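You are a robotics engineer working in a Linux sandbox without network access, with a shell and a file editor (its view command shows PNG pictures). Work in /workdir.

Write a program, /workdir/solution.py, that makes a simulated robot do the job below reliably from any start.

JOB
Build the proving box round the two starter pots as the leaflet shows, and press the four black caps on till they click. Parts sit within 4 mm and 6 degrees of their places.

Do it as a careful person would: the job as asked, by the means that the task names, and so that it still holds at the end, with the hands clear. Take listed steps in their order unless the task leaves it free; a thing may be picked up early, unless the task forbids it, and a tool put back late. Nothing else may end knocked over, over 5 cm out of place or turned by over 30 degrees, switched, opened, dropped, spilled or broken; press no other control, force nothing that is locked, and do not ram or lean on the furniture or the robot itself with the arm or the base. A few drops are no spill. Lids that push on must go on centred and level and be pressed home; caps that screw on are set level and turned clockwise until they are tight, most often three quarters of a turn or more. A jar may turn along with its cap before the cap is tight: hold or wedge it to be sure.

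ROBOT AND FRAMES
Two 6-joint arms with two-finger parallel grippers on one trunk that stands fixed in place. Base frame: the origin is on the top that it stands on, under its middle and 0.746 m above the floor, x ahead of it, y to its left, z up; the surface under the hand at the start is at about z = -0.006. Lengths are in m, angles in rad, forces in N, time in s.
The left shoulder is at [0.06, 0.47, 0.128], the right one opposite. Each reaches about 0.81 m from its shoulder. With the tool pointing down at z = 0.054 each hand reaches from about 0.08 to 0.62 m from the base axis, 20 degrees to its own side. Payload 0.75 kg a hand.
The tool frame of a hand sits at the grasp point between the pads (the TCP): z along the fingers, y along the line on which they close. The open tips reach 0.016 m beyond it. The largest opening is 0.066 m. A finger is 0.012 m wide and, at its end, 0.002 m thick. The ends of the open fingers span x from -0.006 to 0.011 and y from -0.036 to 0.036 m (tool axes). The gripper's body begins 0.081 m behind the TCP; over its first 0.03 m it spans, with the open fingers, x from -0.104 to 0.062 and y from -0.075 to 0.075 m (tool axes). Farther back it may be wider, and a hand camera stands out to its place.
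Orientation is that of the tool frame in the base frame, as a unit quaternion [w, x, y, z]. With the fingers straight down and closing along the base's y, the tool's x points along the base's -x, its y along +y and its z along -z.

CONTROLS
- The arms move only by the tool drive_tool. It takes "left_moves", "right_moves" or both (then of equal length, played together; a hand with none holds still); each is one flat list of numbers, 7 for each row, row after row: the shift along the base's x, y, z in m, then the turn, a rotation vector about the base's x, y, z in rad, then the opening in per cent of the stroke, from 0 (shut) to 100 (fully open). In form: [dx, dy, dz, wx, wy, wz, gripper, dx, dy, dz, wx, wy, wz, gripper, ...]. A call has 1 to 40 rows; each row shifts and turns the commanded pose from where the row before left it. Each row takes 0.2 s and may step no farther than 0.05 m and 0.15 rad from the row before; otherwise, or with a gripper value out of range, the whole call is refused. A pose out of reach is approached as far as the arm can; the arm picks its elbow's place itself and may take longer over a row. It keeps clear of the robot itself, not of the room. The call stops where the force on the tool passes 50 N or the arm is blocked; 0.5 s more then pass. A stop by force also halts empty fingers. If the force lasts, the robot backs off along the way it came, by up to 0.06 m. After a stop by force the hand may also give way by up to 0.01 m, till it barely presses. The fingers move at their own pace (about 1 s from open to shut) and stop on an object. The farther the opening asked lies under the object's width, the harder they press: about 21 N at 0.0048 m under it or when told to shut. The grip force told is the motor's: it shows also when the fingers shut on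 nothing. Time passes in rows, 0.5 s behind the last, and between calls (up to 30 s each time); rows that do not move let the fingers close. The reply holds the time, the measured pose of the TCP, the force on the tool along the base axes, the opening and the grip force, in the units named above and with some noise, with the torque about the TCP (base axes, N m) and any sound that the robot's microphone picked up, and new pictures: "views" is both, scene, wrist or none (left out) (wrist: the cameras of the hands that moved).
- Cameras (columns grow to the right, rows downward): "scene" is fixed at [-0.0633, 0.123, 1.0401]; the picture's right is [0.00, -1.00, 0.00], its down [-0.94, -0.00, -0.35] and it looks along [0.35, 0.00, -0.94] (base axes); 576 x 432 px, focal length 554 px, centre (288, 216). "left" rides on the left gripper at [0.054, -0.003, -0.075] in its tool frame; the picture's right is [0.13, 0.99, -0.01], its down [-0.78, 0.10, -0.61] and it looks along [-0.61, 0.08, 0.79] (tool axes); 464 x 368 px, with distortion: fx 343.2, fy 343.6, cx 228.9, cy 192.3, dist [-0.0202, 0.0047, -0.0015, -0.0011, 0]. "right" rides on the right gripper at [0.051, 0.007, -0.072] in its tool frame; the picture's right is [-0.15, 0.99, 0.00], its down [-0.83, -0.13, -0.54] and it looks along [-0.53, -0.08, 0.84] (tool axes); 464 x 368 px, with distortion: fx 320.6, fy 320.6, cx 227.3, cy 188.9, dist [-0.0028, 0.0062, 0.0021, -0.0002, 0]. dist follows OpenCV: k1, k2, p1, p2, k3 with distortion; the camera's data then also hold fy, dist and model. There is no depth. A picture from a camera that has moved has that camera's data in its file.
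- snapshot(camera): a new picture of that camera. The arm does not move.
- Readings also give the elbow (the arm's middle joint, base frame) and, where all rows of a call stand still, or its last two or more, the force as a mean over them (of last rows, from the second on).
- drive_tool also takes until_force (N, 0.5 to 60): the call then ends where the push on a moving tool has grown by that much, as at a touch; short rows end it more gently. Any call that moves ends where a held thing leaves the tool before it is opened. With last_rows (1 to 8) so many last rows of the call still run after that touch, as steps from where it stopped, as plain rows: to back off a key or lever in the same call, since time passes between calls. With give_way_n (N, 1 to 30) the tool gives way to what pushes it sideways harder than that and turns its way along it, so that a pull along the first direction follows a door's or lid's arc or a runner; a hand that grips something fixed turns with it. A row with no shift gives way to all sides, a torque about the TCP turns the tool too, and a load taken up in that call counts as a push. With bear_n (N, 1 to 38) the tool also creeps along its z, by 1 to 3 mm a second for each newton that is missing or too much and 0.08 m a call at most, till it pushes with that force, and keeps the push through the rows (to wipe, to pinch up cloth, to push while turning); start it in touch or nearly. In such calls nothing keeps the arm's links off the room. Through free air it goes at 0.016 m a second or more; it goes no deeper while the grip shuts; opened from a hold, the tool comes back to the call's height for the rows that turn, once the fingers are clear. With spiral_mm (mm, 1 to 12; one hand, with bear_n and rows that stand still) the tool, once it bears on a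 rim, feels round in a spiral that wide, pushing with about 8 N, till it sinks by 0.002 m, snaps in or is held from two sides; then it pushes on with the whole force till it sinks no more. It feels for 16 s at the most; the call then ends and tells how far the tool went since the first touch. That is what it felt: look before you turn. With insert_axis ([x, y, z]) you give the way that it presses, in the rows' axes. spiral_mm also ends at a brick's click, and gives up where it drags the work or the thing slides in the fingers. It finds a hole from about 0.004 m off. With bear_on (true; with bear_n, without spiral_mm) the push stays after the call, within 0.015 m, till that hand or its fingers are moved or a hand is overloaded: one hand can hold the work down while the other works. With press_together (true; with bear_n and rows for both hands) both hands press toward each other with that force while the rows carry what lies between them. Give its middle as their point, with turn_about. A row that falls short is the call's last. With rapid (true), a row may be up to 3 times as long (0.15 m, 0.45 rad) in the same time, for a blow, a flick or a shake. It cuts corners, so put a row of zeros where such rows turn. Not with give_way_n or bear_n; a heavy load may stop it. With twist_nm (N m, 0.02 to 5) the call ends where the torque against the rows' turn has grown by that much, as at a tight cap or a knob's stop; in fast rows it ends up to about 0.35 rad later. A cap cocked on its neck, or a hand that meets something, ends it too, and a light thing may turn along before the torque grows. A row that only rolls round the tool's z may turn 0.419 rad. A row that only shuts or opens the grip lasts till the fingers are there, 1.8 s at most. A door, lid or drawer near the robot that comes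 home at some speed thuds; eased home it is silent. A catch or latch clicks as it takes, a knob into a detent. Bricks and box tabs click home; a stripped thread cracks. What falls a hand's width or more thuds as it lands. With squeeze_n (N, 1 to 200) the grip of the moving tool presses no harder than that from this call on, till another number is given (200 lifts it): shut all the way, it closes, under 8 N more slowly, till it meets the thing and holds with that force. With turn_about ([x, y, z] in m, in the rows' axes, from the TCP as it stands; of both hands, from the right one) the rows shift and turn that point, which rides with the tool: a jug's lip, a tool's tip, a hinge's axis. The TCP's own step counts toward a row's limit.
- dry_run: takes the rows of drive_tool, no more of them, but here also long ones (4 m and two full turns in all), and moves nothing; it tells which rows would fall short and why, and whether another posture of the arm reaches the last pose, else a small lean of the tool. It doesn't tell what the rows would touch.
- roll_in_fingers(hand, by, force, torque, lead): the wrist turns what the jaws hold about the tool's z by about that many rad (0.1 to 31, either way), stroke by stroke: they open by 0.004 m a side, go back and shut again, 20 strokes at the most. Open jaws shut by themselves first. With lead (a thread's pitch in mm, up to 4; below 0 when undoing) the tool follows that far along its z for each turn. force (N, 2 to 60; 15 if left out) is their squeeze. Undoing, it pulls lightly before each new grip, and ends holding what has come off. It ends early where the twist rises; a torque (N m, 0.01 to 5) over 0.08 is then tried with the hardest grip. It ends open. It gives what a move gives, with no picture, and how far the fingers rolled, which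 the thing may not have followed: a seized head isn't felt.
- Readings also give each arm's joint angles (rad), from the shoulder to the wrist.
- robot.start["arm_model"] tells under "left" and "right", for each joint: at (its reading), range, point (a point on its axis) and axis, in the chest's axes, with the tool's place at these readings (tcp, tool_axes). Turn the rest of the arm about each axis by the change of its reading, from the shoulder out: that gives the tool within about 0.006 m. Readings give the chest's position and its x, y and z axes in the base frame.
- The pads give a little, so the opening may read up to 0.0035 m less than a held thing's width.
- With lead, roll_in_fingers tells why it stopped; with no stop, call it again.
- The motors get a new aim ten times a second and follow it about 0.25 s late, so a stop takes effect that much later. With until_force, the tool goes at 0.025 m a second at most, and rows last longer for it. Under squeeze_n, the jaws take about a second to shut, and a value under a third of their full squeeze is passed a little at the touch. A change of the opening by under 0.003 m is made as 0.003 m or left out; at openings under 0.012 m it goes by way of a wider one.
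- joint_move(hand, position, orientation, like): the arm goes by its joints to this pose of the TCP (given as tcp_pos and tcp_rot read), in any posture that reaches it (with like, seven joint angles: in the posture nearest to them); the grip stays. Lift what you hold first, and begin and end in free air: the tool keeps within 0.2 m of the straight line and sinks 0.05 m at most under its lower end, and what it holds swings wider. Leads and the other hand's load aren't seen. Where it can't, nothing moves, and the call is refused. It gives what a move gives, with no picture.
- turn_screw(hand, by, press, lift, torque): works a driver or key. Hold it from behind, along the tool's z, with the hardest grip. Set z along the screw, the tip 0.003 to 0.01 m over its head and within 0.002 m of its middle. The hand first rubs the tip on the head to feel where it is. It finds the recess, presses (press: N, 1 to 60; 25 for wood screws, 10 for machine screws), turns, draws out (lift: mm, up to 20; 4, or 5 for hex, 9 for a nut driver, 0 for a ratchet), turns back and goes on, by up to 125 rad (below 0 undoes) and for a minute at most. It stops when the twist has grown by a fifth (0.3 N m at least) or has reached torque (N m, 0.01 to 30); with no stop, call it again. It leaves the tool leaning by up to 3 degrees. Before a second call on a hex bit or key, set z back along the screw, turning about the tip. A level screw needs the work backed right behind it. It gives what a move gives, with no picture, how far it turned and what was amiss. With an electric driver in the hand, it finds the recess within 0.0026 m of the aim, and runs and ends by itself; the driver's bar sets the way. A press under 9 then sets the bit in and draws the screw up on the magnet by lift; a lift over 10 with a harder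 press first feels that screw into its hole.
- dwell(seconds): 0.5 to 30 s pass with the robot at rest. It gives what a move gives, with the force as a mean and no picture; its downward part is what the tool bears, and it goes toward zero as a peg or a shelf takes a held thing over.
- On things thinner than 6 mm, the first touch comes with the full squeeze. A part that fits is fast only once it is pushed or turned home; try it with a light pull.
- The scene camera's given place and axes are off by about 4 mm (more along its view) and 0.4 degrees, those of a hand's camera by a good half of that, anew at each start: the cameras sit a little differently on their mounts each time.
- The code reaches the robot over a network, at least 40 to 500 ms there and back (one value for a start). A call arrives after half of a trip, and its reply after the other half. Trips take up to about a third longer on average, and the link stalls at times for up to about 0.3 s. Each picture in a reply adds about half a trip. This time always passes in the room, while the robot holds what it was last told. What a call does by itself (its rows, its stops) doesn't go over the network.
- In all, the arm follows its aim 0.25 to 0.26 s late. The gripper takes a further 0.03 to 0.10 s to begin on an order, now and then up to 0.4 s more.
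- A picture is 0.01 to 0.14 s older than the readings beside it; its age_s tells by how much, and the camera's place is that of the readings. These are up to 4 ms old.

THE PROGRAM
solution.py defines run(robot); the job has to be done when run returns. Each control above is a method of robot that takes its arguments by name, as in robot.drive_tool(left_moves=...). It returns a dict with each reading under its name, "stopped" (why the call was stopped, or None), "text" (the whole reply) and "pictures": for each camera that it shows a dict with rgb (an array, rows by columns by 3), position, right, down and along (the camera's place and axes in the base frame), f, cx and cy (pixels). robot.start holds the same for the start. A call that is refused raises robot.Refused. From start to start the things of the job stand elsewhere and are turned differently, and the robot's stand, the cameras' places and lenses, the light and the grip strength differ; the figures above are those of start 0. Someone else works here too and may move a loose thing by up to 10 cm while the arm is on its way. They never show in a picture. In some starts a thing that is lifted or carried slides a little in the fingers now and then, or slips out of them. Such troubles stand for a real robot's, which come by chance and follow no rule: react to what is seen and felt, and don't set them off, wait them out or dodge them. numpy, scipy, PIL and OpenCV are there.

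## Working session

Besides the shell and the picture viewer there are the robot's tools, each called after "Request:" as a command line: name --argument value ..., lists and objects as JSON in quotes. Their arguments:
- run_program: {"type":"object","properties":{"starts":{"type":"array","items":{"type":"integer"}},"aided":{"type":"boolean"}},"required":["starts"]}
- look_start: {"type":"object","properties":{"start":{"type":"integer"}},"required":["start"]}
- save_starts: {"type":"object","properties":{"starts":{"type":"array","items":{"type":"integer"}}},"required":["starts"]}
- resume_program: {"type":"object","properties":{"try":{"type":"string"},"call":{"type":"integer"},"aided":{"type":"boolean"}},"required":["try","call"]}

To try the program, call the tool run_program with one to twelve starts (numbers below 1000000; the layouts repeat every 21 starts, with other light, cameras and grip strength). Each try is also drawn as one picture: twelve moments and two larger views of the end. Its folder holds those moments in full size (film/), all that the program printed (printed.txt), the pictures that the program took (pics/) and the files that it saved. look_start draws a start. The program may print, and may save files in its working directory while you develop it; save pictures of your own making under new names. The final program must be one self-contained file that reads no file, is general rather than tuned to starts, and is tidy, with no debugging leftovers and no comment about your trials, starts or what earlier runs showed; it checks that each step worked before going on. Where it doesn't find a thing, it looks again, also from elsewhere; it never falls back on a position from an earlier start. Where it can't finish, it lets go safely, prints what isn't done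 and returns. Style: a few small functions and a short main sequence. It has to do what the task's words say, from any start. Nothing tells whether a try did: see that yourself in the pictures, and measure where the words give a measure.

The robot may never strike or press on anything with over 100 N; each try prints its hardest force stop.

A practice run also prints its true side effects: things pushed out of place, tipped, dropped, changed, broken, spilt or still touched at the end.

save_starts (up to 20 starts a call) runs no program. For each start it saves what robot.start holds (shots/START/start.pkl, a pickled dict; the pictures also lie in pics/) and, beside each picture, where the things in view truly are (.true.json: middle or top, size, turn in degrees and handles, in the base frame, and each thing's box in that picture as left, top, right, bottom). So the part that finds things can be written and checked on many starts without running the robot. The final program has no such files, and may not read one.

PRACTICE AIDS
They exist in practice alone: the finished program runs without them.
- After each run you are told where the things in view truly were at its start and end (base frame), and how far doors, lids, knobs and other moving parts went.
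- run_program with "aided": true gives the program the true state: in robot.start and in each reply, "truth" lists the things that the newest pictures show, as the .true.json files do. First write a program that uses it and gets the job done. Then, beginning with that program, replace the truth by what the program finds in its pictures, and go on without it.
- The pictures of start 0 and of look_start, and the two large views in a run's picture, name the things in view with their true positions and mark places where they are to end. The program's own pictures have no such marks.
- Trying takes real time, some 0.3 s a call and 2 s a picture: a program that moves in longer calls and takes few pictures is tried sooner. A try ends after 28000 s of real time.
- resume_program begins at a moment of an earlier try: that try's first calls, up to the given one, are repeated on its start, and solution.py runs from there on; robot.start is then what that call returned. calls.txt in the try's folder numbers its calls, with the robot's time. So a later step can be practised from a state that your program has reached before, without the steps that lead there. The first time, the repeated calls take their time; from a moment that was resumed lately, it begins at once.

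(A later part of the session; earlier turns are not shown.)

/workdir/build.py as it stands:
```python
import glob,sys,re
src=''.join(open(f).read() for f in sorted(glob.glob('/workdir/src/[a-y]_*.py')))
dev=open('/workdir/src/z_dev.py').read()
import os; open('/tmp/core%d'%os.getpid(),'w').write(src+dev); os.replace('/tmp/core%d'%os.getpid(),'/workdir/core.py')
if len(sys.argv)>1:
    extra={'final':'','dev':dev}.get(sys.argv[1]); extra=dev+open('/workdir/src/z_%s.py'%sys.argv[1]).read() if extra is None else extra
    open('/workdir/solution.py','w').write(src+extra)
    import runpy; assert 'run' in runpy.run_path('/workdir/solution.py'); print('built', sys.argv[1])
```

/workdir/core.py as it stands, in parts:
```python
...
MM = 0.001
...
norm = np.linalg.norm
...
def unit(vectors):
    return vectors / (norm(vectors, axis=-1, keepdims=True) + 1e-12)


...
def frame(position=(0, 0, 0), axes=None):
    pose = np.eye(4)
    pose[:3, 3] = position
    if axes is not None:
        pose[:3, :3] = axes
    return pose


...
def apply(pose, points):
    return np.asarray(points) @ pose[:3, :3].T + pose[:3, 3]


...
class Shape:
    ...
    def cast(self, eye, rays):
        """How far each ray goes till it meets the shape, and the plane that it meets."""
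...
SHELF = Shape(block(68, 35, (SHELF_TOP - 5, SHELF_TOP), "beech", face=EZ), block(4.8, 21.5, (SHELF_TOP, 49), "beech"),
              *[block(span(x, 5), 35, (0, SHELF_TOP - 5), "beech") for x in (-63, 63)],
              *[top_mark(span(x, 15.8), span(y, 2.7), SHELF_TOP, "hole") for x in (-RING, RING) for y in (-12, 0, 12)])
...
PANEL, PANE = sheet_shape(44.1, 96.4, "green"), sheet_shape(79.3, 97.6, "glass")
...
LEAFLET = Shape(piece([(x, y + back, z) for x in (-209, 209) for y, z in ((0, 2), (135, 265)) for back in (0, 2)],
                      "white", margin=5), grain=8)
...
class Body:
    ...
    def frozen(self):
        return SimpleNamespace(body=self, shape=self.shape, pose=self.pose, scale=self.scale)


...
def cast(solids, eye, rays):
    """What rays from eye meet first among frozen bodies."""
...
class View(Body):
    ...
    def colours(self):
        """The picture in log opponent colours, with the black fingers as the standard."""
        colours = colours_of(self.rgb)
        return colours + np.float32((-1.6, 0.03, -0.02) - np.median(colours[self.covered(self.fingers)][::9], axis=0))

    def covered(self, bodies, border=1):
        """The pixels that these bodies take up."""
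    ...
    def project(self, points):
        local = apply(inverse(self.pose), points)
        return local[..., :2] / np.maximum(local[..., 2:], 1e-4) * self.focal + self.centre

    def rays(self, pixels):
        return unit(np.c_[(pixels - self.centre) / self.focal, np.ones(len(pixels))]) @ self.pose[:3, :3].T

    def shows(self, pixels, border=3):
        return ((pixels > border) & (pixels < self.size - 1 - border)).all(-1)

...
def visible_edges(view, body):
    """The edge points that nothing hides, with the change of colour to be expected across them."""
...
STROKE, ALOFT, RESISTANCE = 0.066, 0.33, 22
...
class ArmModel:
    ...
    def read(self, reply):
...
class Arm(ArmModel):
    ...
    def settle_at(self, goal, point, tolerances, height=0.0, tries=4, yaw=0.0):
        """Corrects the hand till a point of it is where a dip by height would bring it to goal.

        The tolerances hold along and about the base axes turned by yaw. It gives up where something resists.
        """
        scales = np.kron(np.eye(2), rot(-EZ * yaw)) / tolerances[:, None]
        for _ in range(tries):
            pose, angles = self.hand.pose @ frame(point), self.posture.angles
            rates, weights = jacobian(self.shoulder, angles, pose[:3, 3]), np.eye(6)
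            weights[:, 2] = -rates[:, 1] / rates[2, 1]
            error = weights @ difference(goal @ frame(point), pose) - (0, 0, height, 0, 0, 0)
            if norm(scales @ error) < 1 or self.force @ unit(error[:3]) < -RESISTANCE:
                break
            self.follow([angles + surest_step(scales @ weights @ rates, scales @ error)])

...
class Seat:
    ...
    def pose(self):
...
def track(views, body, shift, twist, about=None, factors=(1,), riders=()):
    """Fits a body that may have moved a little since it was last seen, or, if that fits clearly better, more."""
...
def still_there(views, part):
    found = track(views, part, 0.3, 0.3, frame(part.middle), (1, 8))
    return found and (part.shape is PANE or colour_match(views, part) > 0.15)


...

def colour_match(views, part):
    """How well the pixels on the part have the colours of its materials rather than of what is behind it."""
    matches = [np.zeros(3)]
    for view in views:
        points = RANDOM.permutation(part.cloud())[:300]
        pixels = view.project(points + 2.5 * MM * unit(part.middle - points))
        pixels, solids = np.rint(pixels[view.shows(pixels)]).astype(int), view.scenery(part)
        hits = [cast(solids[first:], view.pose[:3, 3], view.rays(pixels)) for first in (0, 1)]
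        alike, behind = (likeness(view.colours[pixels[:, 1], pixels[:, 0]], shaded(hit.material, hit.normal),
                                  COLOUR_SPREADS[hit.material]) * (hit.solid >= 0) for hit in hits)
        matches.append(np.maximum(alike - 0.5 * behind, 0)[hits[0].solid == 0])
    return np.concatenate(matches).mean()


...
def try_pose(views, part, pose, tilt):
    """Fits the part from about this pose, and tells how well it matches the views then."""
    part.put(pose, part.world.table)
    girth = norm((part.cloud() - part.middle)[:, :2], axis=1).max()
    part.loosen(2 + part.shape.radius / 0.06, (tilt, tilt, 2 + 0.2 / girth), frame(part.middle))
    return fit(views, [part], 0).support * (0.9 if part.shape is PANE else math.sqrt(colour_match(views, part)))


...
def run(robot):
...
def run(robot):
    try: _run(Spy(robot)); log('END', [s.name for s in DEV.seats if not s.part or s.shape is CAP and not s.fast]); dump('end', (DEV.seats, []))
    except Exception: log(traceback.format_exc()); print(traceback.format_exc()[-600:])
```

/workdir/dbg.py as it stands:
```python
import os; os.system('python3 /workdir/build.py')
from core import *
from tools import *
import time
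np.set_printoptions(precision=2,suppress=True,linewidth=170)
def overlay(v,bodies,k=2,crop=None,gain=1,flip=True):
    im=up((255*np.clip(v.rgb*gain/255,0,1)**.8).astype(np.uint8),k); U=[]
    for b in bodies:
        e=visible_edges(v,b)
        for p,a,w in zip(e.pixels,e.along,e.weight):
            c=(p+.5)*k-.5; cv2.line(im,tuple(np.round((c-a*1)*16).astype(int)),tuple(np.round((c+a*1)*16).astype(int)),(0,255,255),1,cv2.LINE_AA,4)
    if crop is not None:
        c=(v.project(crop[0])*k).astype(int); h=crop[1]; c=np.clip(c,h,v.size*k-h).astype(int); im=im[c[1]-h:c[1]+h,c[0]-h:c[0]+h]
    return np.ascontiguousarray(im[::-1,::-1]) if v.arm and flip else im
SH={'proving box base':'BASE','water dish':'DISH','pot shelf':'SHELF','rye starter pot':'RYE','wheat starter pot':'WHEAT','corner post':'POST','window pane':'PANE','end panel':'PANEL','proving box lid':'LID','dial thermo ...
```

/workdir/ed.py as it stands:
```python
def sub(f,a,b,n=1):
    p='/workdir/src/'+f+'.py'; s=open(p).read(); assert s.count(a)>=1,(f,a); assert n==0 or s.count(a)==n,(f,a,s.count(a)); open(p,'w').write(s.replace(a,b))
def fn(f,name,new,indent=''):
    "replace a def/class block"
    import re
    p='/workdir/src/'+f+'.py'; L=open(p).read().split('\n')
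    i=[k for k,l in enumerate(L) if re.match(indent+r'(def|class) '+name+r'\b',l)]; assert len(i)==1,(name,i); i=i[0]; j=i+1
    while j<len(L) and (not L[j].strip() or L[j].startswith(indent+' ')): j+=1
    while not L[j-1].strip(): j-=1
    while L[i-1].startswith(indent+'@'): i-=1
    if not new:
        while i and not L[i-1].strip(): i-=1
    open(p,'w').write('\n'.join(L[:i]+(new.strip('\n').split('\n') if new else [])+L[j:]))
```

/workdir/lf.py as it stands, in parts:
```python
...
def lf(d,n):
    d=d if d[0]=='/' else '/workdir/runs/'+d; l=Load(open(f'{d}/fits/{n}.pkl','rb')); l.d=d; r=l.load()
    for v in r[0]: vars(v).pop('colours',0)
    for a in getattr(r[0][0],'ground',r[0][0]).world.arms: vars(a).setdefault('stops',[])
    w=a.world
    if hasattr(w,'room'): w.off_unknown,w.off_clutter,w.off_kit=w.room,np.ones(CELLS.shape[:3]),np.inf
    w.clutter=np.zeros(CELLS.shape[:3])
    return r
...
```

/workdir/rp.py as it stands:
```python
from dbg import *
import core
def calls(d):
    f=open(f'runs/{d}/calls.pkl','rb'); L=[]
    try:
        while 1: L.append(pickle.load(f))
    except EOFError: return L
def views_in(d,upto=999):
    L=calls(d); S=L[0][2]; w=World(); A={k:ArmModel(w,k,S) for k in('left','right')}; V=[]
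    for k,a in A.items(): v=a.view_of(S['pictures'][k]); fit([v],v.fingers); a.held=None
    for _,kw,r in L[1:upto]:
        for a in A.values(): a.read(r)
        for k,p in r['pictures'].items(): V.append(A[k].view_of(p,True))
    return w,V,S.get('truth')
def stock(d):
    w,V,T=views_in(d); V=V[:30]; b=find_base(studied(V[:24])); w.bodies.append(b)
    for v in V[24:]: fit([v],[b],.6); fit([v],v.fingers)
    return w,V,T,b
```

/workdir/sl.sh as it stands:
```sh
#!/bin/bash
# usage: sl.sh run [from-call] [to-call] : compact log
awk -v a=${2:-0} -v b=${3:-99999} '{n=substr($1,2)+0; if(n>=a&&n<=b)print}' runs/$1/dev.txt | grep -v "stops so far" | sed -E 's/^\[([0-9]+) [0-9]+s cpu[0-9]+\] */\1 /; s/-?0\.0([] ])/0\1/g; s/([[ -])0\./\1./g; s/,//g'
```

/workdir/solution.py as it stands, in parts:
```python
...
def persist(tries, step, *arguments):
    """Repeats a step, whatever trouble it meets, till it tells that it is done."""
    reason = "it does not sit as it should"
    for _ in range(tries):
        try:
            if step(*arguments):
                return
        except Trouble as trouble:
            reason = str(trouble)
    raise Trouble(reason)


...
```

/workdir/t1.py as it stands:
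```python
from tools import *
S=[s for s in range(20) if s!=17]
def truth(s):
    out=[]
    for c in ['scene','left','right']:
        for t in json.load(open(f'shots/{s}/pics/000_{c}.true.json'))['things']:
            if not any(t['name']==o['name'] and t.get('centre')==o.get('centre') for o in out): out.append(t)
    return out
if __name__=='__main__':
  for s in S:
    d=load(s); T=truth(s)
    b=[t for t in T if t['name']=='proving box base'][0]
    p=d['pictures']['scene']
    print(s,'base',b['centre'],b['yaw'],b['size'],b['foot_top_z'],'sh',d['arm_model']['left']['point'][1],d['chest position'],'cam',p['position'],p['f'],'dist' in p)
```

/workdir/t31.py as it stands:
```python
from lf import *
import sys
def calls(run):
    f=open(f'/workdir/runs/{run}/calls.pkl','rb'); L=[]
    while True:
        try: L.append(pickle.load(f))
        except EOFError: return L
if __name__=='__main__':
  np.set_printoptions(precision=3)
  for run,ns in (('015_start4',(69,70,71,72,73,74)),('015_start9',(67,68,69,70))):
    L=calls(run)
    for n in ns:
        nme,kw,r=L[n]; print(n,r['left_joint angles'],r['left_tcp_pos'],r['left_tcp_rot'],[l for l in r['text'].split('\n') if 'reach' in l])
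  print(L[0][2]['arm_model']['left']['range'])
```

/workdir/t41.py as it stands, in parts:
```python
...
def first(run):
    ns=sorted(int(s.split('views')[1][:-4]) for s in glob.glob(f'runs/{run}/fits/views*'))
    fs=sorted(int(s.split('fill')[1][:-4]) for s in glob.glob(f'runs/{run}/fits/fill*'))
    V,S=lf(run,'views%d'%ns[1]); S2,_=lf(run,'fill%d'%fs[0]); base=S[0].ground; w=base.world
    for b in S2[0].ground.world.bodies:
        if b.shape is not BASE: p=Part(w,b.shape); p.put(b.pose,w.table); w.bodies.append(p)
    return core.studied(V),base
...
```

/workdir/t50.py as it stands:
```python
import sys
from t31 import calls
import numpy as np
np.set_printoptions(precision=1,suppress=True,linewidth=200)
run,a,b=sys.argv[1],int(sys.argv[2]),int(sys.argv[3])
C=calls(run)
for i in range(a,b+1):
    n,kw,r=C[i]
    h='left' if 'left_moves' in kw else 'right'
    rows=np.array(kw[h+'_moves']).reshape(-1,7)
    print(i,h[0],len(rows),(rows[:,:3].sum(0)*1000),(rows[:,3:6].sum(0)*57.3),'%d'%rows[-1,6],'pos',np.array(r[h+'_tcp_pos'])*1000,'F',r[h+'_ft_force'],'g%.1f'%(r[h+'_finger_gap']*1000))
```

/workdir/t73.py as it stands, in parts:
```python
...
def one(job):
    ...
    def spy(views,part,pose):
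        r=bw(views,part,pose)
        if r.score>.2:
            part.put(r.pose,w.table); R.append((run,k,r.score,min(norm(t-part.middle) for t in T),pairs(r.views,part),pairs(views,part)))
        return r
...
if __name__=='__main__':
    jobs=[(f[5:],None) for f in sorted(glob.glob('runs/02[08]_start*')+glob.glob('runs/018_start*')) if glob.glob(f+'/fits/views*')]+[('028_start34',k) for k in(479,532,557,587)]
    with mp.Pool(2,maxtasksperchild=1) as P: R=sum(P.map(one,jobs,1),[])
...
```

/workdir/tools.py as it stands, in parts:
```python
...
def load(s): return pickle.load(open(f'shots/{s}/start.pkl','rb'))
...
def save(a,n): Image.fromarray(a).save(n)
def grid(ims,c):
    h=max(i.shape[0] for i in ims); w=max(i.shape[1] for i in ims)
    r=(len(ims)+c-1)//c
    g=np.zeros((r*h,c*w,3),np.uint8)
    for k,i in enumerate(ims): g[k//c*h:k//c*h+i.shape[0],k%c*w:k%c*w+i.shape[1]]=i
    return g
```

```bash
cd /workdir && cat > e1.py <<'EOF'
from ed import *
sub('e_arm','self.force @ unit(error[:3]) < -RESISTANCE','self.force @ unit(error[:3] * (1, 1, -1)) < -RESISTANCE')
sub('k_find','''def colour_match(views, part):
    """How well the pixels on the part have the colours of its materials rather than of what is behind it."""
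''','''def tint_match(views, pane):
    """How steadily things look a little greener through the pane than just beside it."""
    tinted = [np.full(6, 0.5)]
    for view in views:
        edges = visible_edges(view, pane)
        inward = -3 * np.sign(edges.change[:, 1:2]) * edges.across
        through = cast([pane.frozen()], view.pose[:3, 3], view.rays(edges.pixels + 1.5 * inward)).solid == 0
        inside, outside = (view.colours[tuple(np.rint(edges.pixels + way).astype(int).T[::-1])]
                           for way in (inward, -inward))
        darker, greener, _ = (outside - inside)[through & inward.any(1)].T
        tinted.append((abs(darker) < 0.35) & (greener > 0.03) & (greener < 0.2))
    return min(1.35 * np.concatenate(tinted).mean(), 1)


def colour_match(views, part):
    """How well the pixels on the part have the colours of its materials rather than of what is behind it."""
    if part.shape is PANE:
        return tint_match(views, part)
''')
sub('k_find','''(0.9 if part.shape is PANE else math.sqrt(colour_match(views, part)))''','''math.sqrt(colour_match(views, part))''')
sub('j_handle','''(part.shape is PANE or colour_match(views, part) > 0.15)''','''colour_match(views, part) > 0.15''')
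EOF
python3 e1.py && python3 build.py && sed -i 's/pairs(r.views,part),pairs(views,part))/core.tint_match(r.views,part),part.middle)/' t73.py && sed -i "s/glob.glob('runs\/018_start\*')/glob.glob('runs\/01[78]_start*')/" t73.py && time python3 t73.py 2>&1 | tail -3; cat > t74.py <<'EOF'
import pickle,numpy as np,itertools
R=pickle.load(open('/tmp/panes.pkl','rb'))
for k,g in itertools.groupby(R,lambda r:r[:2]):
    print(k,' '.join('%s%d/%d'%('T' if r[3]<.012 else 'n' if r[3]<.03 else '',100*r[2],100*r[4]) for r in sorted(g,key=lambda r:-r[2])))
EOF
python3 t74.py
cat > t75.py <<'EOF'
from lf import *
import glob,re
out=[]
for f in sorted(glob.glob('runs/02[08]_start*/dev.txt')):
    L=open(f).read().split('\n'); on=False; s=f[5:16]
    for l in L:
        if 'PLAN' in l: on='pane ' in l and 'panel' not in l
        if 'picked' in l or 'TROUBLE' in l: s+=' |'*on+'X'*(on and 'TROUBLE' in l); on=False
        if on and (m:=re.search(r'fit#(\d+) PANE ',l)):
            V,B,a,kw=lf(f[5:-8],int(m[1])); core.track(V,B,*a,**kw); s+=' %d:%.2f'%(len(V),core.tint_match(V,B))
    print(s)
EOF
python3 t75.py
```

```text
('017_start11', None) T58/86 T55/85 41/63
('017_start12', None) T61/95 T33/80 23/35
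('017_start14', None) T50/69 T45/62 33/39 29/50 28/48
('017_start15', None) T53/84 T48/84 27/58 26/34
('017_start19', None) T59/85 T49/82 40/56 24/36
('017_start4', None) T67/90 T63/100 29/56
('017_start5', None) T55/83 T52/76
('017_start6', None) T57/92 T52/100 25/48
('017_start8', None) T60/100 T47/86 28/47 n28/49 22/39
('017_start9', None) T63/83 T56/80 32/41 27/36
('018_start20', None) T57/89 T55/84 33/50 21/44
('018_start22', None) T56/95 T53/81 32/41 n23/45 21/42
('018_start23', None) T67/98 T57/93 28/39 23/41 21/36
('018_start24', None) T51/100 T48/77
('018_start27', None) T65/100 T58/94 29/48 22/36 21/32
('018_start28', None) T56/100 T45/94 23/35 22/43
('018_start37', None) T67/99 T56/100 n41/69
('018_start39', None) T57/95 T52/93 26/40 26/50 22/39
('018_start40', None) T59/80 T57/100 37/62 32/53 27/52
('020_start29', None) T69/95 T57/85 26/32 22/38
('020_start31', None) T59/87 T59/94 33/52 31/55 30/48
('020_start36', None) T65/91 T51/75 n38/61 29/45 27/35
('020_start41', None) T63/93 T60/92 29/47 23/26
('020_start44', None) T64/100 T55/88 28/45 26/42 23/40
('020_start48', None) T65/98 T60/97 32/46 26/40 21/25
('020_start49', None) T62/98 T49/100 33/57 21/31
('020_start60', None) T65/94 T53/90 25/48 23/36
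('020_start61', None) T57/75 T48/100 24/49 22/31
('020_start63', None) T67/100 T60/85 36/61 36/58
('028_start30', None) T56/99 T55/80 35/52 30/56
('028_start32', None) T52/86 T46/89 21/59
('028_start33', None) T69/97 T64/99 26/42 23/32
('028_start34', None) T64/100 T43/73
('028_start35', None) T54/91 T53/77 29/38 24/49
('028_start46', None) T67/100 T60/100 38/72 30/55
('028_start58', None) T59/93 T58/100 n32/61
('028_start64', None) T64/100 T61/85 n43/70 32/55 31/45
('028_start66', None) T65/88 T63/100
('028_start68', None) T64/100 T58/85 31/47
('028_start34', 479) T62/93 T45/77 22/41
('028_start34', 532) 32/43 31/46 30/45 24/55 20/61
('028_start34', 557) 22/39
('028_start34', 587) T48/83 35/47
020_start29 1:0.52 | 1:0.38 |
020_start31 1:1.00 | 1:0.70 |
020_start36 1:1.00 | 1:1.00 | 1:0.97 |
020_start41 1:0.36 | 1:0.51 |
020_start44 1:0.91 | 1:0.96 |
020_start48 1:0.24 3:1.00 | 1:0.68 |
020_start49 1:0.78 | 1:1.00 |
020_start60 1:0.13 | 1:0.26 |
020_start61 1:0.73 | 1:0.57 | 3:0.87 1:0.44 |
020_start63 1:1.00 | 1:0.39 | 1:0.82 |
028_start30 1:0.90 | 1:0.79 |
028_start32 1:0.74 | 1:0.85 |
028_start33 1:1.00 | 1:0.80 |
028_start34 1:0.78 | 1:0.24 |X 1:0.73 |X 3:0.36 1:0.07 |X 3:0.86 1:0.81 |
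028_start35 1:0.38 | 1:0.96 |
028_start46 1:0.76 | 1:1.00 |
028_start58 1:0.79 | 1:1.00 |
028_start64 1:1.00 | 1:0.72 |
028_start66 1:0.95 | 1:0.96 |
028_start68 1:0.60 | 1:0.32 3:1.00 |
real	1m27.330s
user	2m42.511s
sys	0m3.990s
```

```bash
cd /workdir && cat > e1.py <<'EOF'
from ed import *
fn('j_handle','still_there','''
def still_there(views, part):
    """Whether the views show the part about where it was. A pane's tint needs views from several sides."""
    least = 0.5 * (len(views) > 1) if part.shape is PANE else 0.15
    return track(views, part, 0.3, 0.3, frame(part.middle), (1, 8)) and colour_match(views, part) > least
''')
EOF
python3 e1.py && python3 build.py; grep -E "fit#.*SHELF" runs/028_start33/dev.txt | head -8 | cut -c1-80; python3 - <<'EOF'
from lf import *
import re
ns=[int(m) for m in re.findall(r'fit#(\d+) SHELF',open('runs/028_start33/dev.txt').read())]
ims=[]
for n in (ns[0],ns[2],ns[-1]):
    V,B,a,kw=lf('028_start33',n)
    ims+=[v.rgb for v in V]
im=cv2.imread('start0/pics/000_right.png')[...,::-1]
ims.append(np.ascontiguousarray(im))
save(grid(ims[:6],3),'/tmp/o.png')
EOF
```

```text
[92 299s cpu44]   fit#9 SHELF l ok 89/140/1+ [-0.1 -0.1 -0.0] [-0.0 0.1 -0.0]
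[97 307s cpu44]   fit#10 SHELF l ok 77/147/0+ [0.1 -0.5 -0.2] [-0.5 0.1 -0.2]
[102 330s cpu49]   fit#12 SHELF lr ok 82/288/1+ [-0.0 0.1 0.0] [-0.1 0.0 0.1]
[105 333s cpu49]   fit#14 SHELF lr ok 78/275/1+ [-0.0 0.1 -0.0] [-0.0 0.0 -0.0]
[115 345s cpu50]   fit#16 SHELF lr ok 78/282/1+ [-0.6 0.3 0.3] [0.3 -0.1 -0.2]
```

View /tmp/o.png

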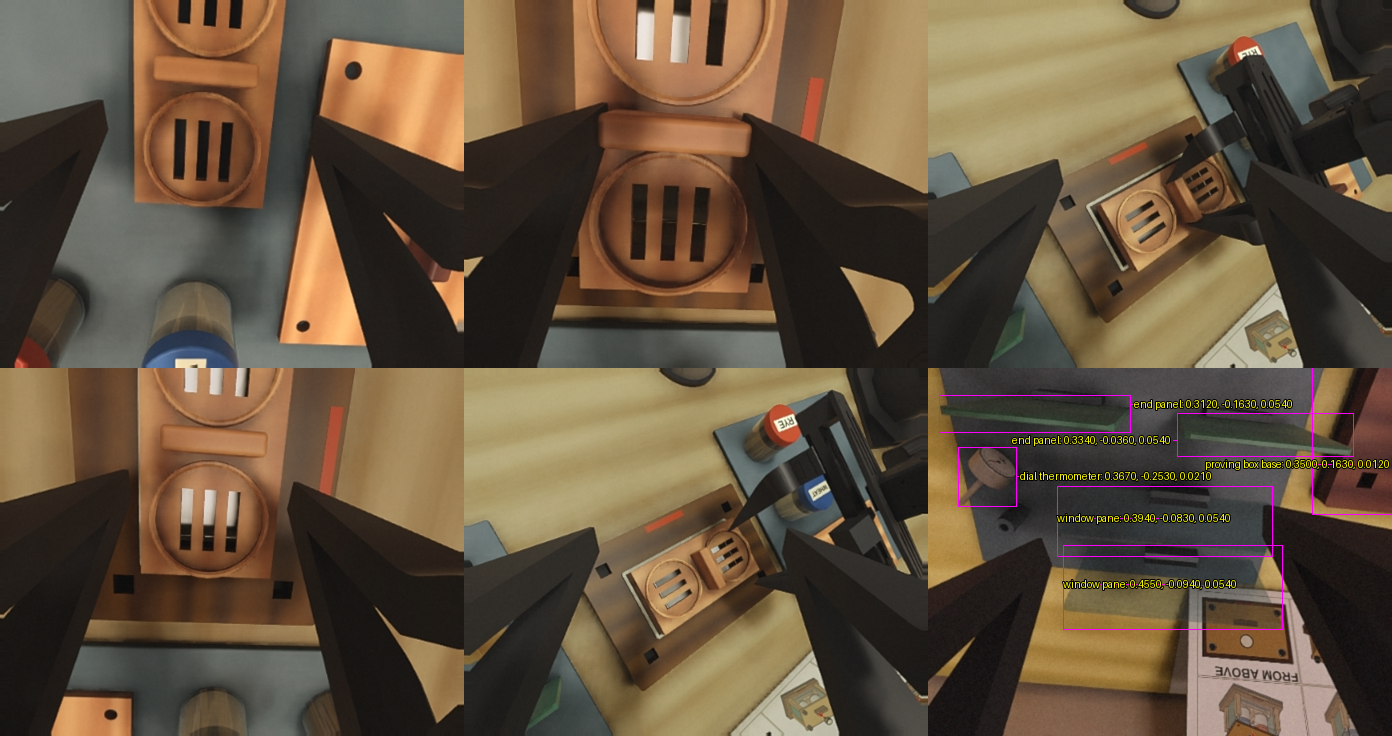

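```bash
cd /workdir && cat t27.py | cut -c1-250
```

```text
from rp import *
import sv
def prep(n):
    if isinstance(n,str): return stock(n)
    w,V,T=sv.views_of(n); b=find_base(studied(V)); w.bodies.append(b); return w,V,T,b
def job(n):
    w,V,T,b=prep(n); S=studied(V); L=find(S,LEAFLET,1)
    if not L: return np.zeros((300,420,3),np.uint8)
    L=L[0]; a,h=np.meshgrid(np.arange(-210,210,.8),np.linspace(1,0,372)); g=apply(L.pose,np.stack([a,135*h,2+263*h],-1)*MM)
    A=np.zeros(g.shape); W=np.zeros(g.shape[:2])+1e-30; nrm=L.pose[:3,:3]@unit(np.array([0,-263,135.]))
    for v in V:
        p=v.project(g); m=v.covered(v.robot,7); pi=np.clip(p,0,(463,367)).astype(int); ok=v.shows(p)&~m[pi[...,1],pi[...,0]]
        d=g-v.pose[:3,3]; wt=ok*(abs(unit(d)@nrm)/norm(d,axis=-1)**2)**6; A+=wt[...,None]*cv2.remap(v.rgb,np.float32(p),None,cv2.INTER_CUBIC); W+=wt
    im=np.uint8(A/W[...,None]); cv2.putText(im,str(n),(3,14),0,.5,(255,0,0)); return im
if __name__=='__main__':
    import multiprocessing as mp
    save(grid(mp.Pool(2,maxtasksperchild=1).map(job,[f'013_start{n}' for n in(0,5,7,10,12,13,16,18)]+[3],1),3),'/tmp/o.png')
```

```bash
cd /workdir && cat > t76.py <<'EOF'
from t41 import *
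import multiprocessing as mp
def job(run):
    S,base=first(run); w=base.world; V=[s.view for s in S]; L=[b for b in w.bodies if b.shape is LEAFLET]
    if not L: im=np.zeros((298,420,3),np.uint8); cv2.putText(im,run,(3,14),0,.5,(255,0,0)); return im
    L=L[0]; a,h=np.meshgrid(np.arange(-210,210,1.),np.linspace(1,0,298)); g=apply(L.pose,np.stack([a,135*h,2+263*h],-1)*MM)
    A=np.zeros(g.shape); W=np.zeros(g.shape[:2])+1e-30; nrm=L.pose[:3,:3]@unit(np.array([0,-263,135.]))
    for v in V:
        p=v.project(g); m=v.covered(v.robot,7); pi=np.clip(p,0,(463,367)).astype(int); ok=v.shows(p)&~m[pi[...,1],pi[...,0]]
        d=g-v.pose[:3,3]; wt=ok*(abs(unit(d)@nrm)/norm(d,axis=-1)**2)**8; A+=wt[...,None]*cv2.remap(v.rgb,np.float32(p),None,cv2.INTER_CUBIC); W+=wt
    im=A/W[...,None]; im=np.uint8(np.clip(im*235/np.quantile(im,.8,axis=(0,1)),0,255)); cv2.putText(im,run[4:],(300,14),0,.5,(255,0,0)); return im
R=['028_start%d'%n for n in(64,46,30,32,35)]+['020_start%d'%n for n in(44,48,61,41,36,29,60)]
save(grid(mp.Pool(2,maxtasksperchild=1).map(job,R,1),4),'/tmp/o.png')
EOF
python3 t76.py
```

```text
(no output)
```

View /tmp/o.png

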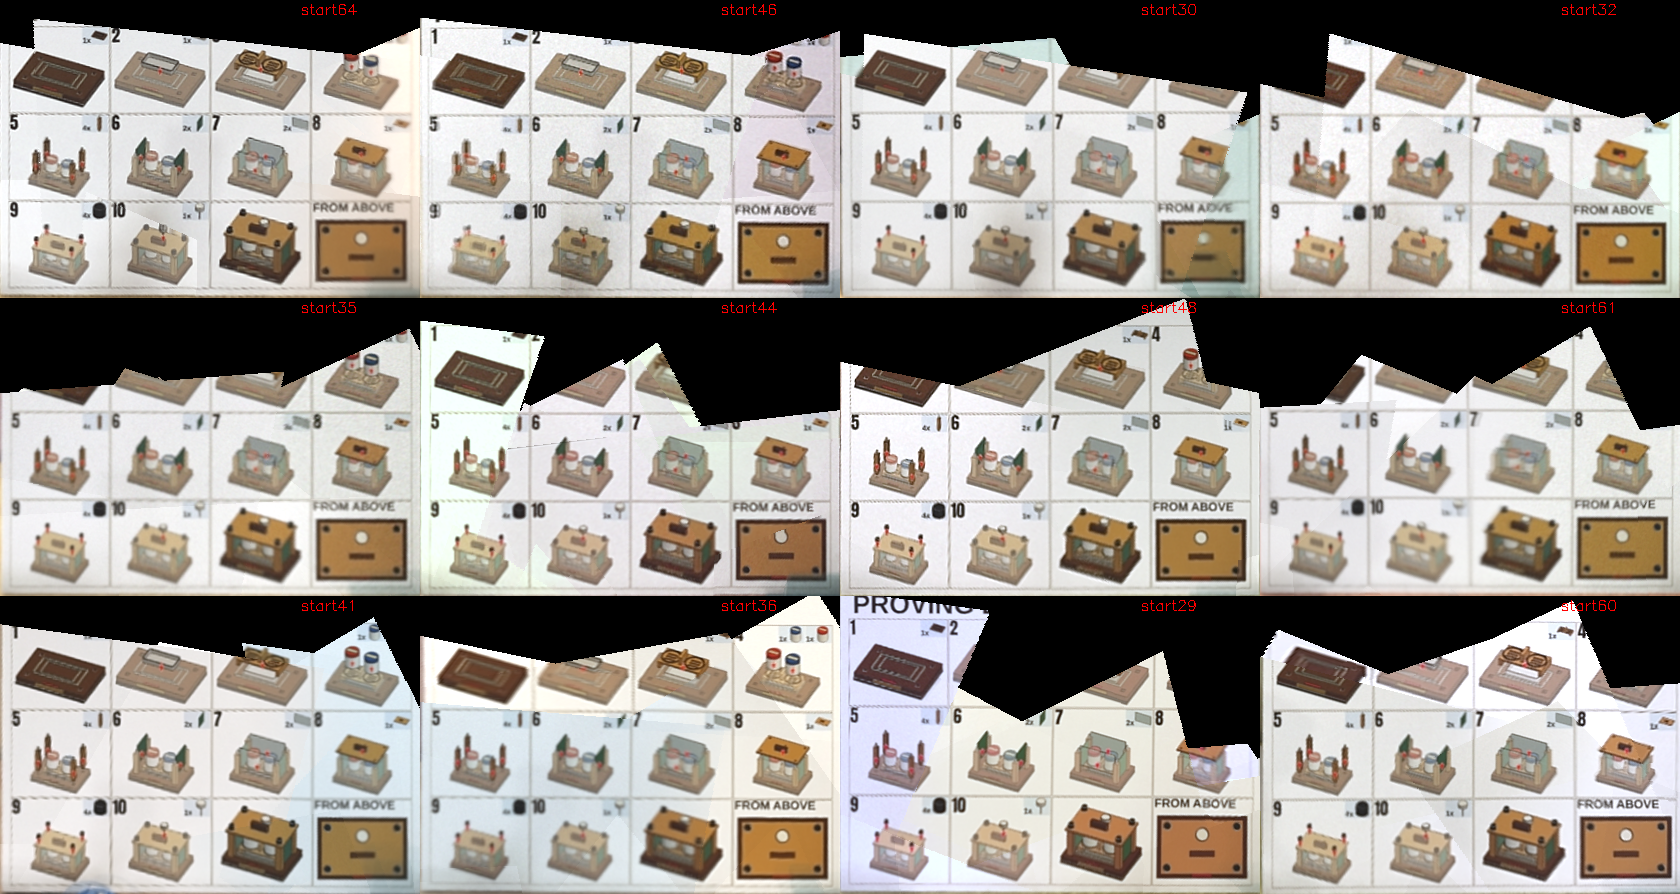

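```bash
cd /workdir; ./sl.sh 028_start32 66 125 | cut -c1-150 | grep -vE "BASE\*|settle|colour|FOUND [^D]"; echo; ./sl.sh 028_start32 168 200 | cut -c1-150 | grep -vE "BASE\*|settle|colour"; echo; ./sl.sh 028_start30 424 450 | cut -c1-150 | grep -vE "BASE\*|settle|colour" | head -24; python3 t51.py 2>&1 | tail -14 | cut -c1-200
```

```text
70 FOUND DISH  [51 25 22 20] [206.4 508.7 6.4]t2
70 BASE [342.4 147.1 -4.2] -90.38 .961
70 PLAN water dish left .87 lean 8 [206.8 508.7 3.8]
72 fit#1 DISH l ok 57/153/2+ 60/156/1 [-.5 -.2 .9] [.2 .2 -.3]
75 picked gap 2.2 of 1.5
77 fit#2 DISH l ok 49/115/2+ 50/117/2 50/117/1 [.6 .5 .4] [.6 -2.6 -.1]
77 TROUBLE it sits badly in the fingers @ bring_over<place<move<fill
79 fit#3 DISH l ok 48/117/2+ 48/117/1 48/116/0 [-.3 .5 -.1] [-.2 -.3 -.2]
79 TROUBLE it sits badly in the fingers @ bring_over<place<move<fill
81 fit#4 DISH l ok 49/116/0+ 49/116/0 48/116/0 [-.1 .1 0] [.1 .1 0]
82 watch False [251 -446 409] doubt .85
84 fit#5 DISH lr ok 50/116/0+ 50/116/0 50/116/0 [-.1 .1 -.2] [.1 .1 0]
84 over table early 0
87 fit#6 DISH lr ok 49/117/1+ 48/117/0 51/113/1 [-.1 .1 -.1] [.1 .1 -.1]
87 watch False [251 -446 409] doubt .92
88 fit#7 DISH l ok 48/116/0+ 48/116/0 49/114/1 [0 0 0] [0 0 0]
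88 watch False [251 -446 409] doubt .91
89 fit#8 DISH l ok 49/116/0+ 50/116/1 50/116/1 [0 0 0] [0 0 0]
89 lined doubt .91
109 hover [2.4 .2 4.5][-.5 -.5 .2]
110 dipped [-.3 .3 1.5][-.7 1.4 .1] F[-4.8 -1.9 18.6] g2.0
110 entered [-.3 .3 1.5][-.7 1.4 .1]
111 slid [.5 1.0 .9][.3 -.5 -.2] F[-.9 .8 6.0] g2.0
116 fit#9 DISH lr ok 60/142/2+ 62/142/1 [-.5 .3 -.2] [-.7 .7 .3]
116 FINAL table ok [-.5 .3 -.1][-.7 .7 .3] doubt .59
116 PLAN water dish left .81 lean 0 [205.8 508.9 4.8]
118 fit#10 DISH l ok 71/163/1+ 70/163/1 [-.1 .1 -.1] [0 .5 .2]
122 picked gap 2.0 of 1.5
124 fit#11 DISH l ok 59/130/2+ 60/130/1 60/130/1 [.2 .6 .2] [-.5 .5 .1]

169 fit#25 SHELF lr ok 77/319/2+ 77/319/1 [.2 -.8 .2] [.1 -.4 -.1]
169 FINAL pot shelf ok [.8 .2 .3][.4 .1 -.1] doubt .19
169 PLAN rye pot left .02 lean 8 [241.2 345.5 7.4]
173 fit#26 RYE l ok 89/66/3+ [.8 -.4 -.4] [-.4 -.8 0]
176 picked gap 49.5 of 50.0
178 fit#27 RYE l ok 68/78/1+ 71/79/1 68/78/0 [0 .3 -.5] [.6 .6 0]
179 TEXT stopped in row 5 (left hand): the held thing left the tool; the commanded pose is now the measured one
179 TROUBLE it slipped out of the fingers @ lose<heed<send<follow<traverse<travel
192 FOUND RYE (False False) [59 15 13 7] [238.1 346.6 59.6]t2
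192 BASE [342.3 146.9 -3.8] -90.42 .962
192 PLAN rye pot left .02 lean 8 [236.2 346.6 6.6]
195 fit#28 RYE l ok 92/63/1+ [.4 0 .3] [-.1 -.2 -.1]
198 picked gap 49.5 of 50.0
200 fit#29 RYE l ok 72/74/1+ 72/74/1 72/74/1 [1.8 0 -.5] [.6 -1.4 .4]

424 slid [-.2 1.9 10.3][.2 0 -.4] F[-5.4 1.3 -6.2] g2.9
426 fit#108 PANEL lr ok 53/78/3+ 73/77/2+ [1.5 -.4 -.1] [-.5 -1.2 0]
427 slid [2.5 3.0 7.6][1.2 -.9 -.1] F[2.0 1.4 18.3] g2.9
428 slid [.4 -.6 8.4][0 0 -.1] F[-3.1 2.7 -3.2] g2.9
430 fit#110 PANEL lr ok 63/78/3+ 69/77/2 70/77/1 [.9 .1 .2] [.2 -.6 -.1]
431 slid [1.0 .5 1.2][.4 -.3 0] F[-1.4 -.8 7.0] g2.9
436 fit#112 PANEL lr ok 73/80/2+ [0 -.7 .6] [-.5 -.1 .1]
436 FINAL left end panel ok [.7 -.2 .9][.1 -.5 -.1] doubt .74
436 PLAN back pane left .32 lean 23 [425.1 -29.7 3.7]
439 fit#113 PANE l ok 55/37/1+ 57/39/1 [0 .4 -.4] [.4 .1 0]
447 picked gap 2.9 of 4.1
450 watch True [172 -218 365] doubt 4.60
                    overwrite_input=overwrite_input,
                    method=method)
    r = func(a, **kwargs)
    result = _quantile(arr,
                       quantiles=q,
    ...<2 lines>...
                       out=out,
                       weights=wgt)
    slices_having_nans = np.isnan(arr[-1, ...])
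                                  ~~~^^^^^^^^^
IndexError: index -1 is out of bounds for axis 0 with size 0
```

```bash
cd /workdir && for f in runs/01[4578]_start*/dev.txt runs/02[08]_start*/dev.txt; do awk -v f=$(dirname $f | cut -c6-) '/PLAN/{p=$0} /TROUBLE it slipped/{sub(/.*PLAN/,"",p); print f, "SLIP", substr(p,1,24)} /TROUBLE it is not where it was @/{sub(/.*PLAN/,"",p); print f, "moved", substr(p,1,24)}' $f; done | sort -k2,2 -s | column -c 160
```

```text
bash: column: command not found
```

```bash
cd /workdir && for f in runs/01[4578]_start*/dev.txt runs/02[08]_start*/dev.txt; do awk -v f=$(dirname $f | cut -c6-) '/PLAN/{p=$0} /TROUBLE it slipped/{sub(/.*PLAN/,"",p); print f, "SLIP", substr(p,1,16)} /TROUBLE it is not where it was @/{sub(/.*PLAN/,"",p); print f, "moved", substr(p,1,16)}' $f; done | sort -k2,2 -s | paste - - -
```

```text
015_start10 SLIP  wheat pot left 	017_start19 SLIP  thermometer rig	018_start40 SLIP  water dish left
018_start40 SLIP  water dish left	020_start36 SLIP  front pane righ	020_start61 SLIP  water dish left
028_start32 SLIP  rye pot left 0.	014_start2 moved  water dish left	014_start2 moved  front pane righ
015_start10 moved  rye pot left 0.	015_start13 moved  cap 4 right 0.3	015_start8 moved  water dish left
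017_start12 moved  rye pot left 0.	017_start15 moved  water dish left	017_start4 moved  cap 3 right 0.8
017_start5 moved  cap 3 right 0.8	018_start24 moved  cap 1 left 0.01	018_start27 moved  wheat pot left 
018_start28 moved  water dish left	018_start40 moved  rye pot left 0.	020_start36 moved  rye pot left 0.
020_start44 moved  cap 2 right 0.0	020_start63 moved  cap 2 right 0.3	028_start46 moved  rye pot left 0.
028_start64 moved  thermometer rig	028_start66 moved  wheat pot left 	028_start68 moved  cap 2 right 0.3
```

```bash
cd /workdir && n=$(grep "TROUBLE it slipped" runs/020_start36/dev.txt | head -1 | sed 's/^\[\([0-9]*\).*/\1/'); ./sl.sh 020_start36 $((n-10)) $((n+24)) | cut -c1-150 | grep -vE "BASE\*|settle|colour"; python3 t50.py 020_start36 $((n-2)) $n | cut -c1-150;  python3 t50.py 028_start32 176 179 | cut -c1-150;  for r in 018_start40 020_start61 015_start10; do for n in $(grep "TROUBLE it slipped" runs/$r/dev.txt | sed 's/^\[\([0-9]*\).*/\1/'); do echo $r; python3 t50.py $r $((n-2)) $n | cut -c1-150; done; done
```

```text
397 fit#98 PANEL lr ok 70/87/1+ [-.1 -.2 -2.5] [-.3 .1 -.1]
397 FINAL right end panel ok [.2 .2 .3][-.1 -.3 0] doubt .70
397 PLAN front pane right .66 lean 38 [424.6 -143.4 4.9]
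401 fit#99 PANE r ok 58/41/2+ 62/42/1 [.1 -.2 -.4] [-.1 .2 -.1]
404 picked gap 2.9 of 3.8
405 TEXT stopped in row 7 (right hand): the held thing left the tool; the commanded pose is now the measured one
405 TROUBLE it slipped out of the fingers @ lose<heed<send<follow<glide
418 FOUND PANE  [64 44 42 23] [426.1 -144.0 51.0]t1
418 BASE [342.9 121.8 -3.9] -103.26 .959
418 PLAN front pane right .62 lean 38 [425.0 -143.9 4.2]
420 fit#100 PANE r ok 53/41/1+ 56/40/1 [0 0 -.2] [-.1 0 -.1]
423 picked gap 3.1 of 3.8
425 fit#101 PANE r ok 38/39/1+ 42/38/2 47/27/1 [-.8 -3.2 -.3] [-1.8 .5 -.2]
427 watch True [-136 78 288] doubt 2.98
429 fit#103 PANE rl ok 59/131/3+ 59/131/1 59/131/1 [-.1 2.8 .5] [2.4 -.2 0]
429 over front pane early 0
403 r 7 [  4.9  17.6 -24.3] [ 0.  0. -0.] 30 pos [ 422.9 -146.1  103. ] F [-5.5, -4.2, 1.2] g19.7
404 r 1 [0. 0. 0.] [0. 0. 0.] 0 pos [ 423.3 -145.2  103.1] F [-3.1, -4.3, 0.2] g2.9
405 r 7 [-0.7 -2.1 44.3] [ 0.4 -0.8 -0.2] 0 pos [ 420.8 -145.6  136.2] F [-3.4, -1.8, -0.9] g0.0
176 l 1 [0. 0. 0.] [0. 0. 0.] 0 pos [245.  342.5  65.3] F [1.7, -0.2, 4.0] g49.5
177 l 7 [ 4.2 -1.2 41.2] [-0.5 -1.1  0.5] 0 pos [244.2 342.9  99.9] F [0.0, 1.8, -6.2] g49.5
178 l 1 [0. 0. 0.] [0. 0. 0.] 0 pos [244.2 342.9  99.9] F [0.0, 0.2, -5.2] g49.5
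179 l 16 [  97.3 -165.7   26.9] [-1.1 -0.1 -0.2] 0 pos [261.7 322.  132. ] F [1.5, -2.5, 0.8] g0.0
018_start40
77 l 2 [ 2.9 -1.9  1.1] [-0.1 -0.5 -0.2] 99 pos [278.  388.3  30.8] F [-1.8, -0.1, 1.8] g65.9
78 l 1 [0. 0. 0.] [0. 0. 0.] 0 pos [278.4 388.4  30.8] F [0.2, 0.0, 2.2] g49.0
79 l 7 [ 2.4 -1.6 40.7] [-0.5 -0.9 -0.3] 0 pos [278.3 388.2  64.6] F [-2.2, 1.0, 0.9] g0.0
018_start40
98 l 7 [  0.3  -1.7 -29.9] [ 0.1 -0.  -0.2] 99 pos [277.  390.2  28. ] F [0.2, 0.6, 3.0] g65.3
99 l 1 [0. 0. 0.] [0. 0. 0.] 0 pos [276.2 389.6  27.2] F [-0.4, -0.7, 3.2] g49.3
100 l 7 [ 4.1 -1.7 40.3] [-0.4 -0.8  0.3] 0 pos [276.1 390.   63.2] F [-2.1, 1.0, 0.2] g0.0
020_start61
72 l 7 [  1.3  -2.7 -29.7] [ 0.1 -0.2  0.2] 99 pos [278.8 392.8  31.5] F [1.1, 0.1, 2.8] g66.0
73 l 1 [0. 0. 0.] [0. 0. 0.] 0 pos [278.5 392.6  30.6] F [-2.9, 1.6, 3.7] g48.8
74 l 7 [ 4.3  0.1 41.1] [-0.3 -1.2  0.6] 0 pos [280.  392.4  65.9] F [-1.6, -0.3, 0.8] g0.0
015_start10
174 l 7 [ -2.    0.2 -34.7] [0.7 0.7 0.3] 100 pos [373.4 262.6  74.2] F [1.7, 0.0, 3.8] g63.6
175 l 1 [0. 0. 0.] [0. 0. 0.] 0 pos [373.3 262.5  74. ] F [-0.7, 1.5, 4.5] g54.6
176 l 7 [ 4.6  0.3 46.9] [-0.6 -1.5  0.4] 0 pos [373.5 264.2 109.5] F [-1.4, 1.4, -0.8] g0.0
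```

```bash
cd /workdir && python3 build.py dev && (python3 fake.py 13 2>&1 | tail -3 | cut -c1-120) && python3 build.py final && mkdir -p bak/r29 && cp src/*.py bak/r29/; wc -l solution.py; awk 'length>120' solution.py | wc -l; grep -nE "print\(|open\(|pickle|truth|imwrite|TODO|start [0-9]|trial" solution.py | cut -c1-150; grep -nE "^\s*#|  # " solution.py | grep -v -- "-----" | cut -c1-170; python3 -m pyflakes solution.py 2>&1 | head; sed -n 178,181p runs/028_start32/calls.txt | cut -c1-250
```

```text
built dev
The box is built and its four caps are pressed on.
13  water dish L0.42 30 | pot shelf L0.46 30 | rye pot R0.02 8 | wheat pot R0.08 15 | post 1 R0.01 0 | post 2 R0.01 0 | 

built final
2305 solution.py
0
2067:    views, memory, trials = clearest(views, part), world.remember(), [SimpleNamespace(score=0)]
2078:        trials.append(SimpleNamespace(score=score, views=views, pose=part.pose, tilt=tilt))
2080:    return max(trials, key=lambda trial: trial.score)
2299:        print("The box is built and its four caps are pressed on.")
2302:        print(f"Not done: {', '.join(undone)}. The first of these failed because {trouble}.")
169:# Log brightness, red less green and green less blue of each material, and how much they vary.
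1041:POLE = 0.035  # The room taken by the scene camera's pole, which rises from the origin and leans back.
1042:FOOT = (0.11, 0.075)  # The radius and the height of the room that an arm keeps clear round its own foot.
1240:# How many turns about its z leave a part the same, how deep it goes into its seat and
1241:# how exactly it must be held over it (mm), and its grips.
1781:# Which of its own axes may point up where a part is laid out, and where it has fallen.
python3.13: No module named pyflakes
178 476.4 s drive_tool
179 478.9 s drive_tool
180 480.9 s drive_tool
181 489.9 s drive_tool
```

```bash
cd /workdir && sed -i 's/\btrials\b/results/g; s/lambda trial: trial.score/lambda result: result.score/' src/k_find.py && python3 - <<'EOF'
from ed import *
sub('m_job','''            reason = str(trouble)
''','''            reason = str(trouble)
            print(f"A step has to be repeated: {reason}.")
''')
EOF
python3 build.py dev && (python3 fake.py 2 2>&1 | tail -4 | cut -c1-120) && python3 build.py final && cp src/*.py bak/r29/ && grep -c DEV solution.py; md5sum solution.py
```

```text
built dev
The box is built and its four caps are pressed on.
2  water dish L0.24 23 | pot shelf L0.25 23 | rye pot R0.09 15 | wheat pot R0.21 23 | post 2 R0.01 0 | post 3 R0.01 0 | 

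built final
0
b441c56c3c49be1967639203aeaf8779  solution.py
```

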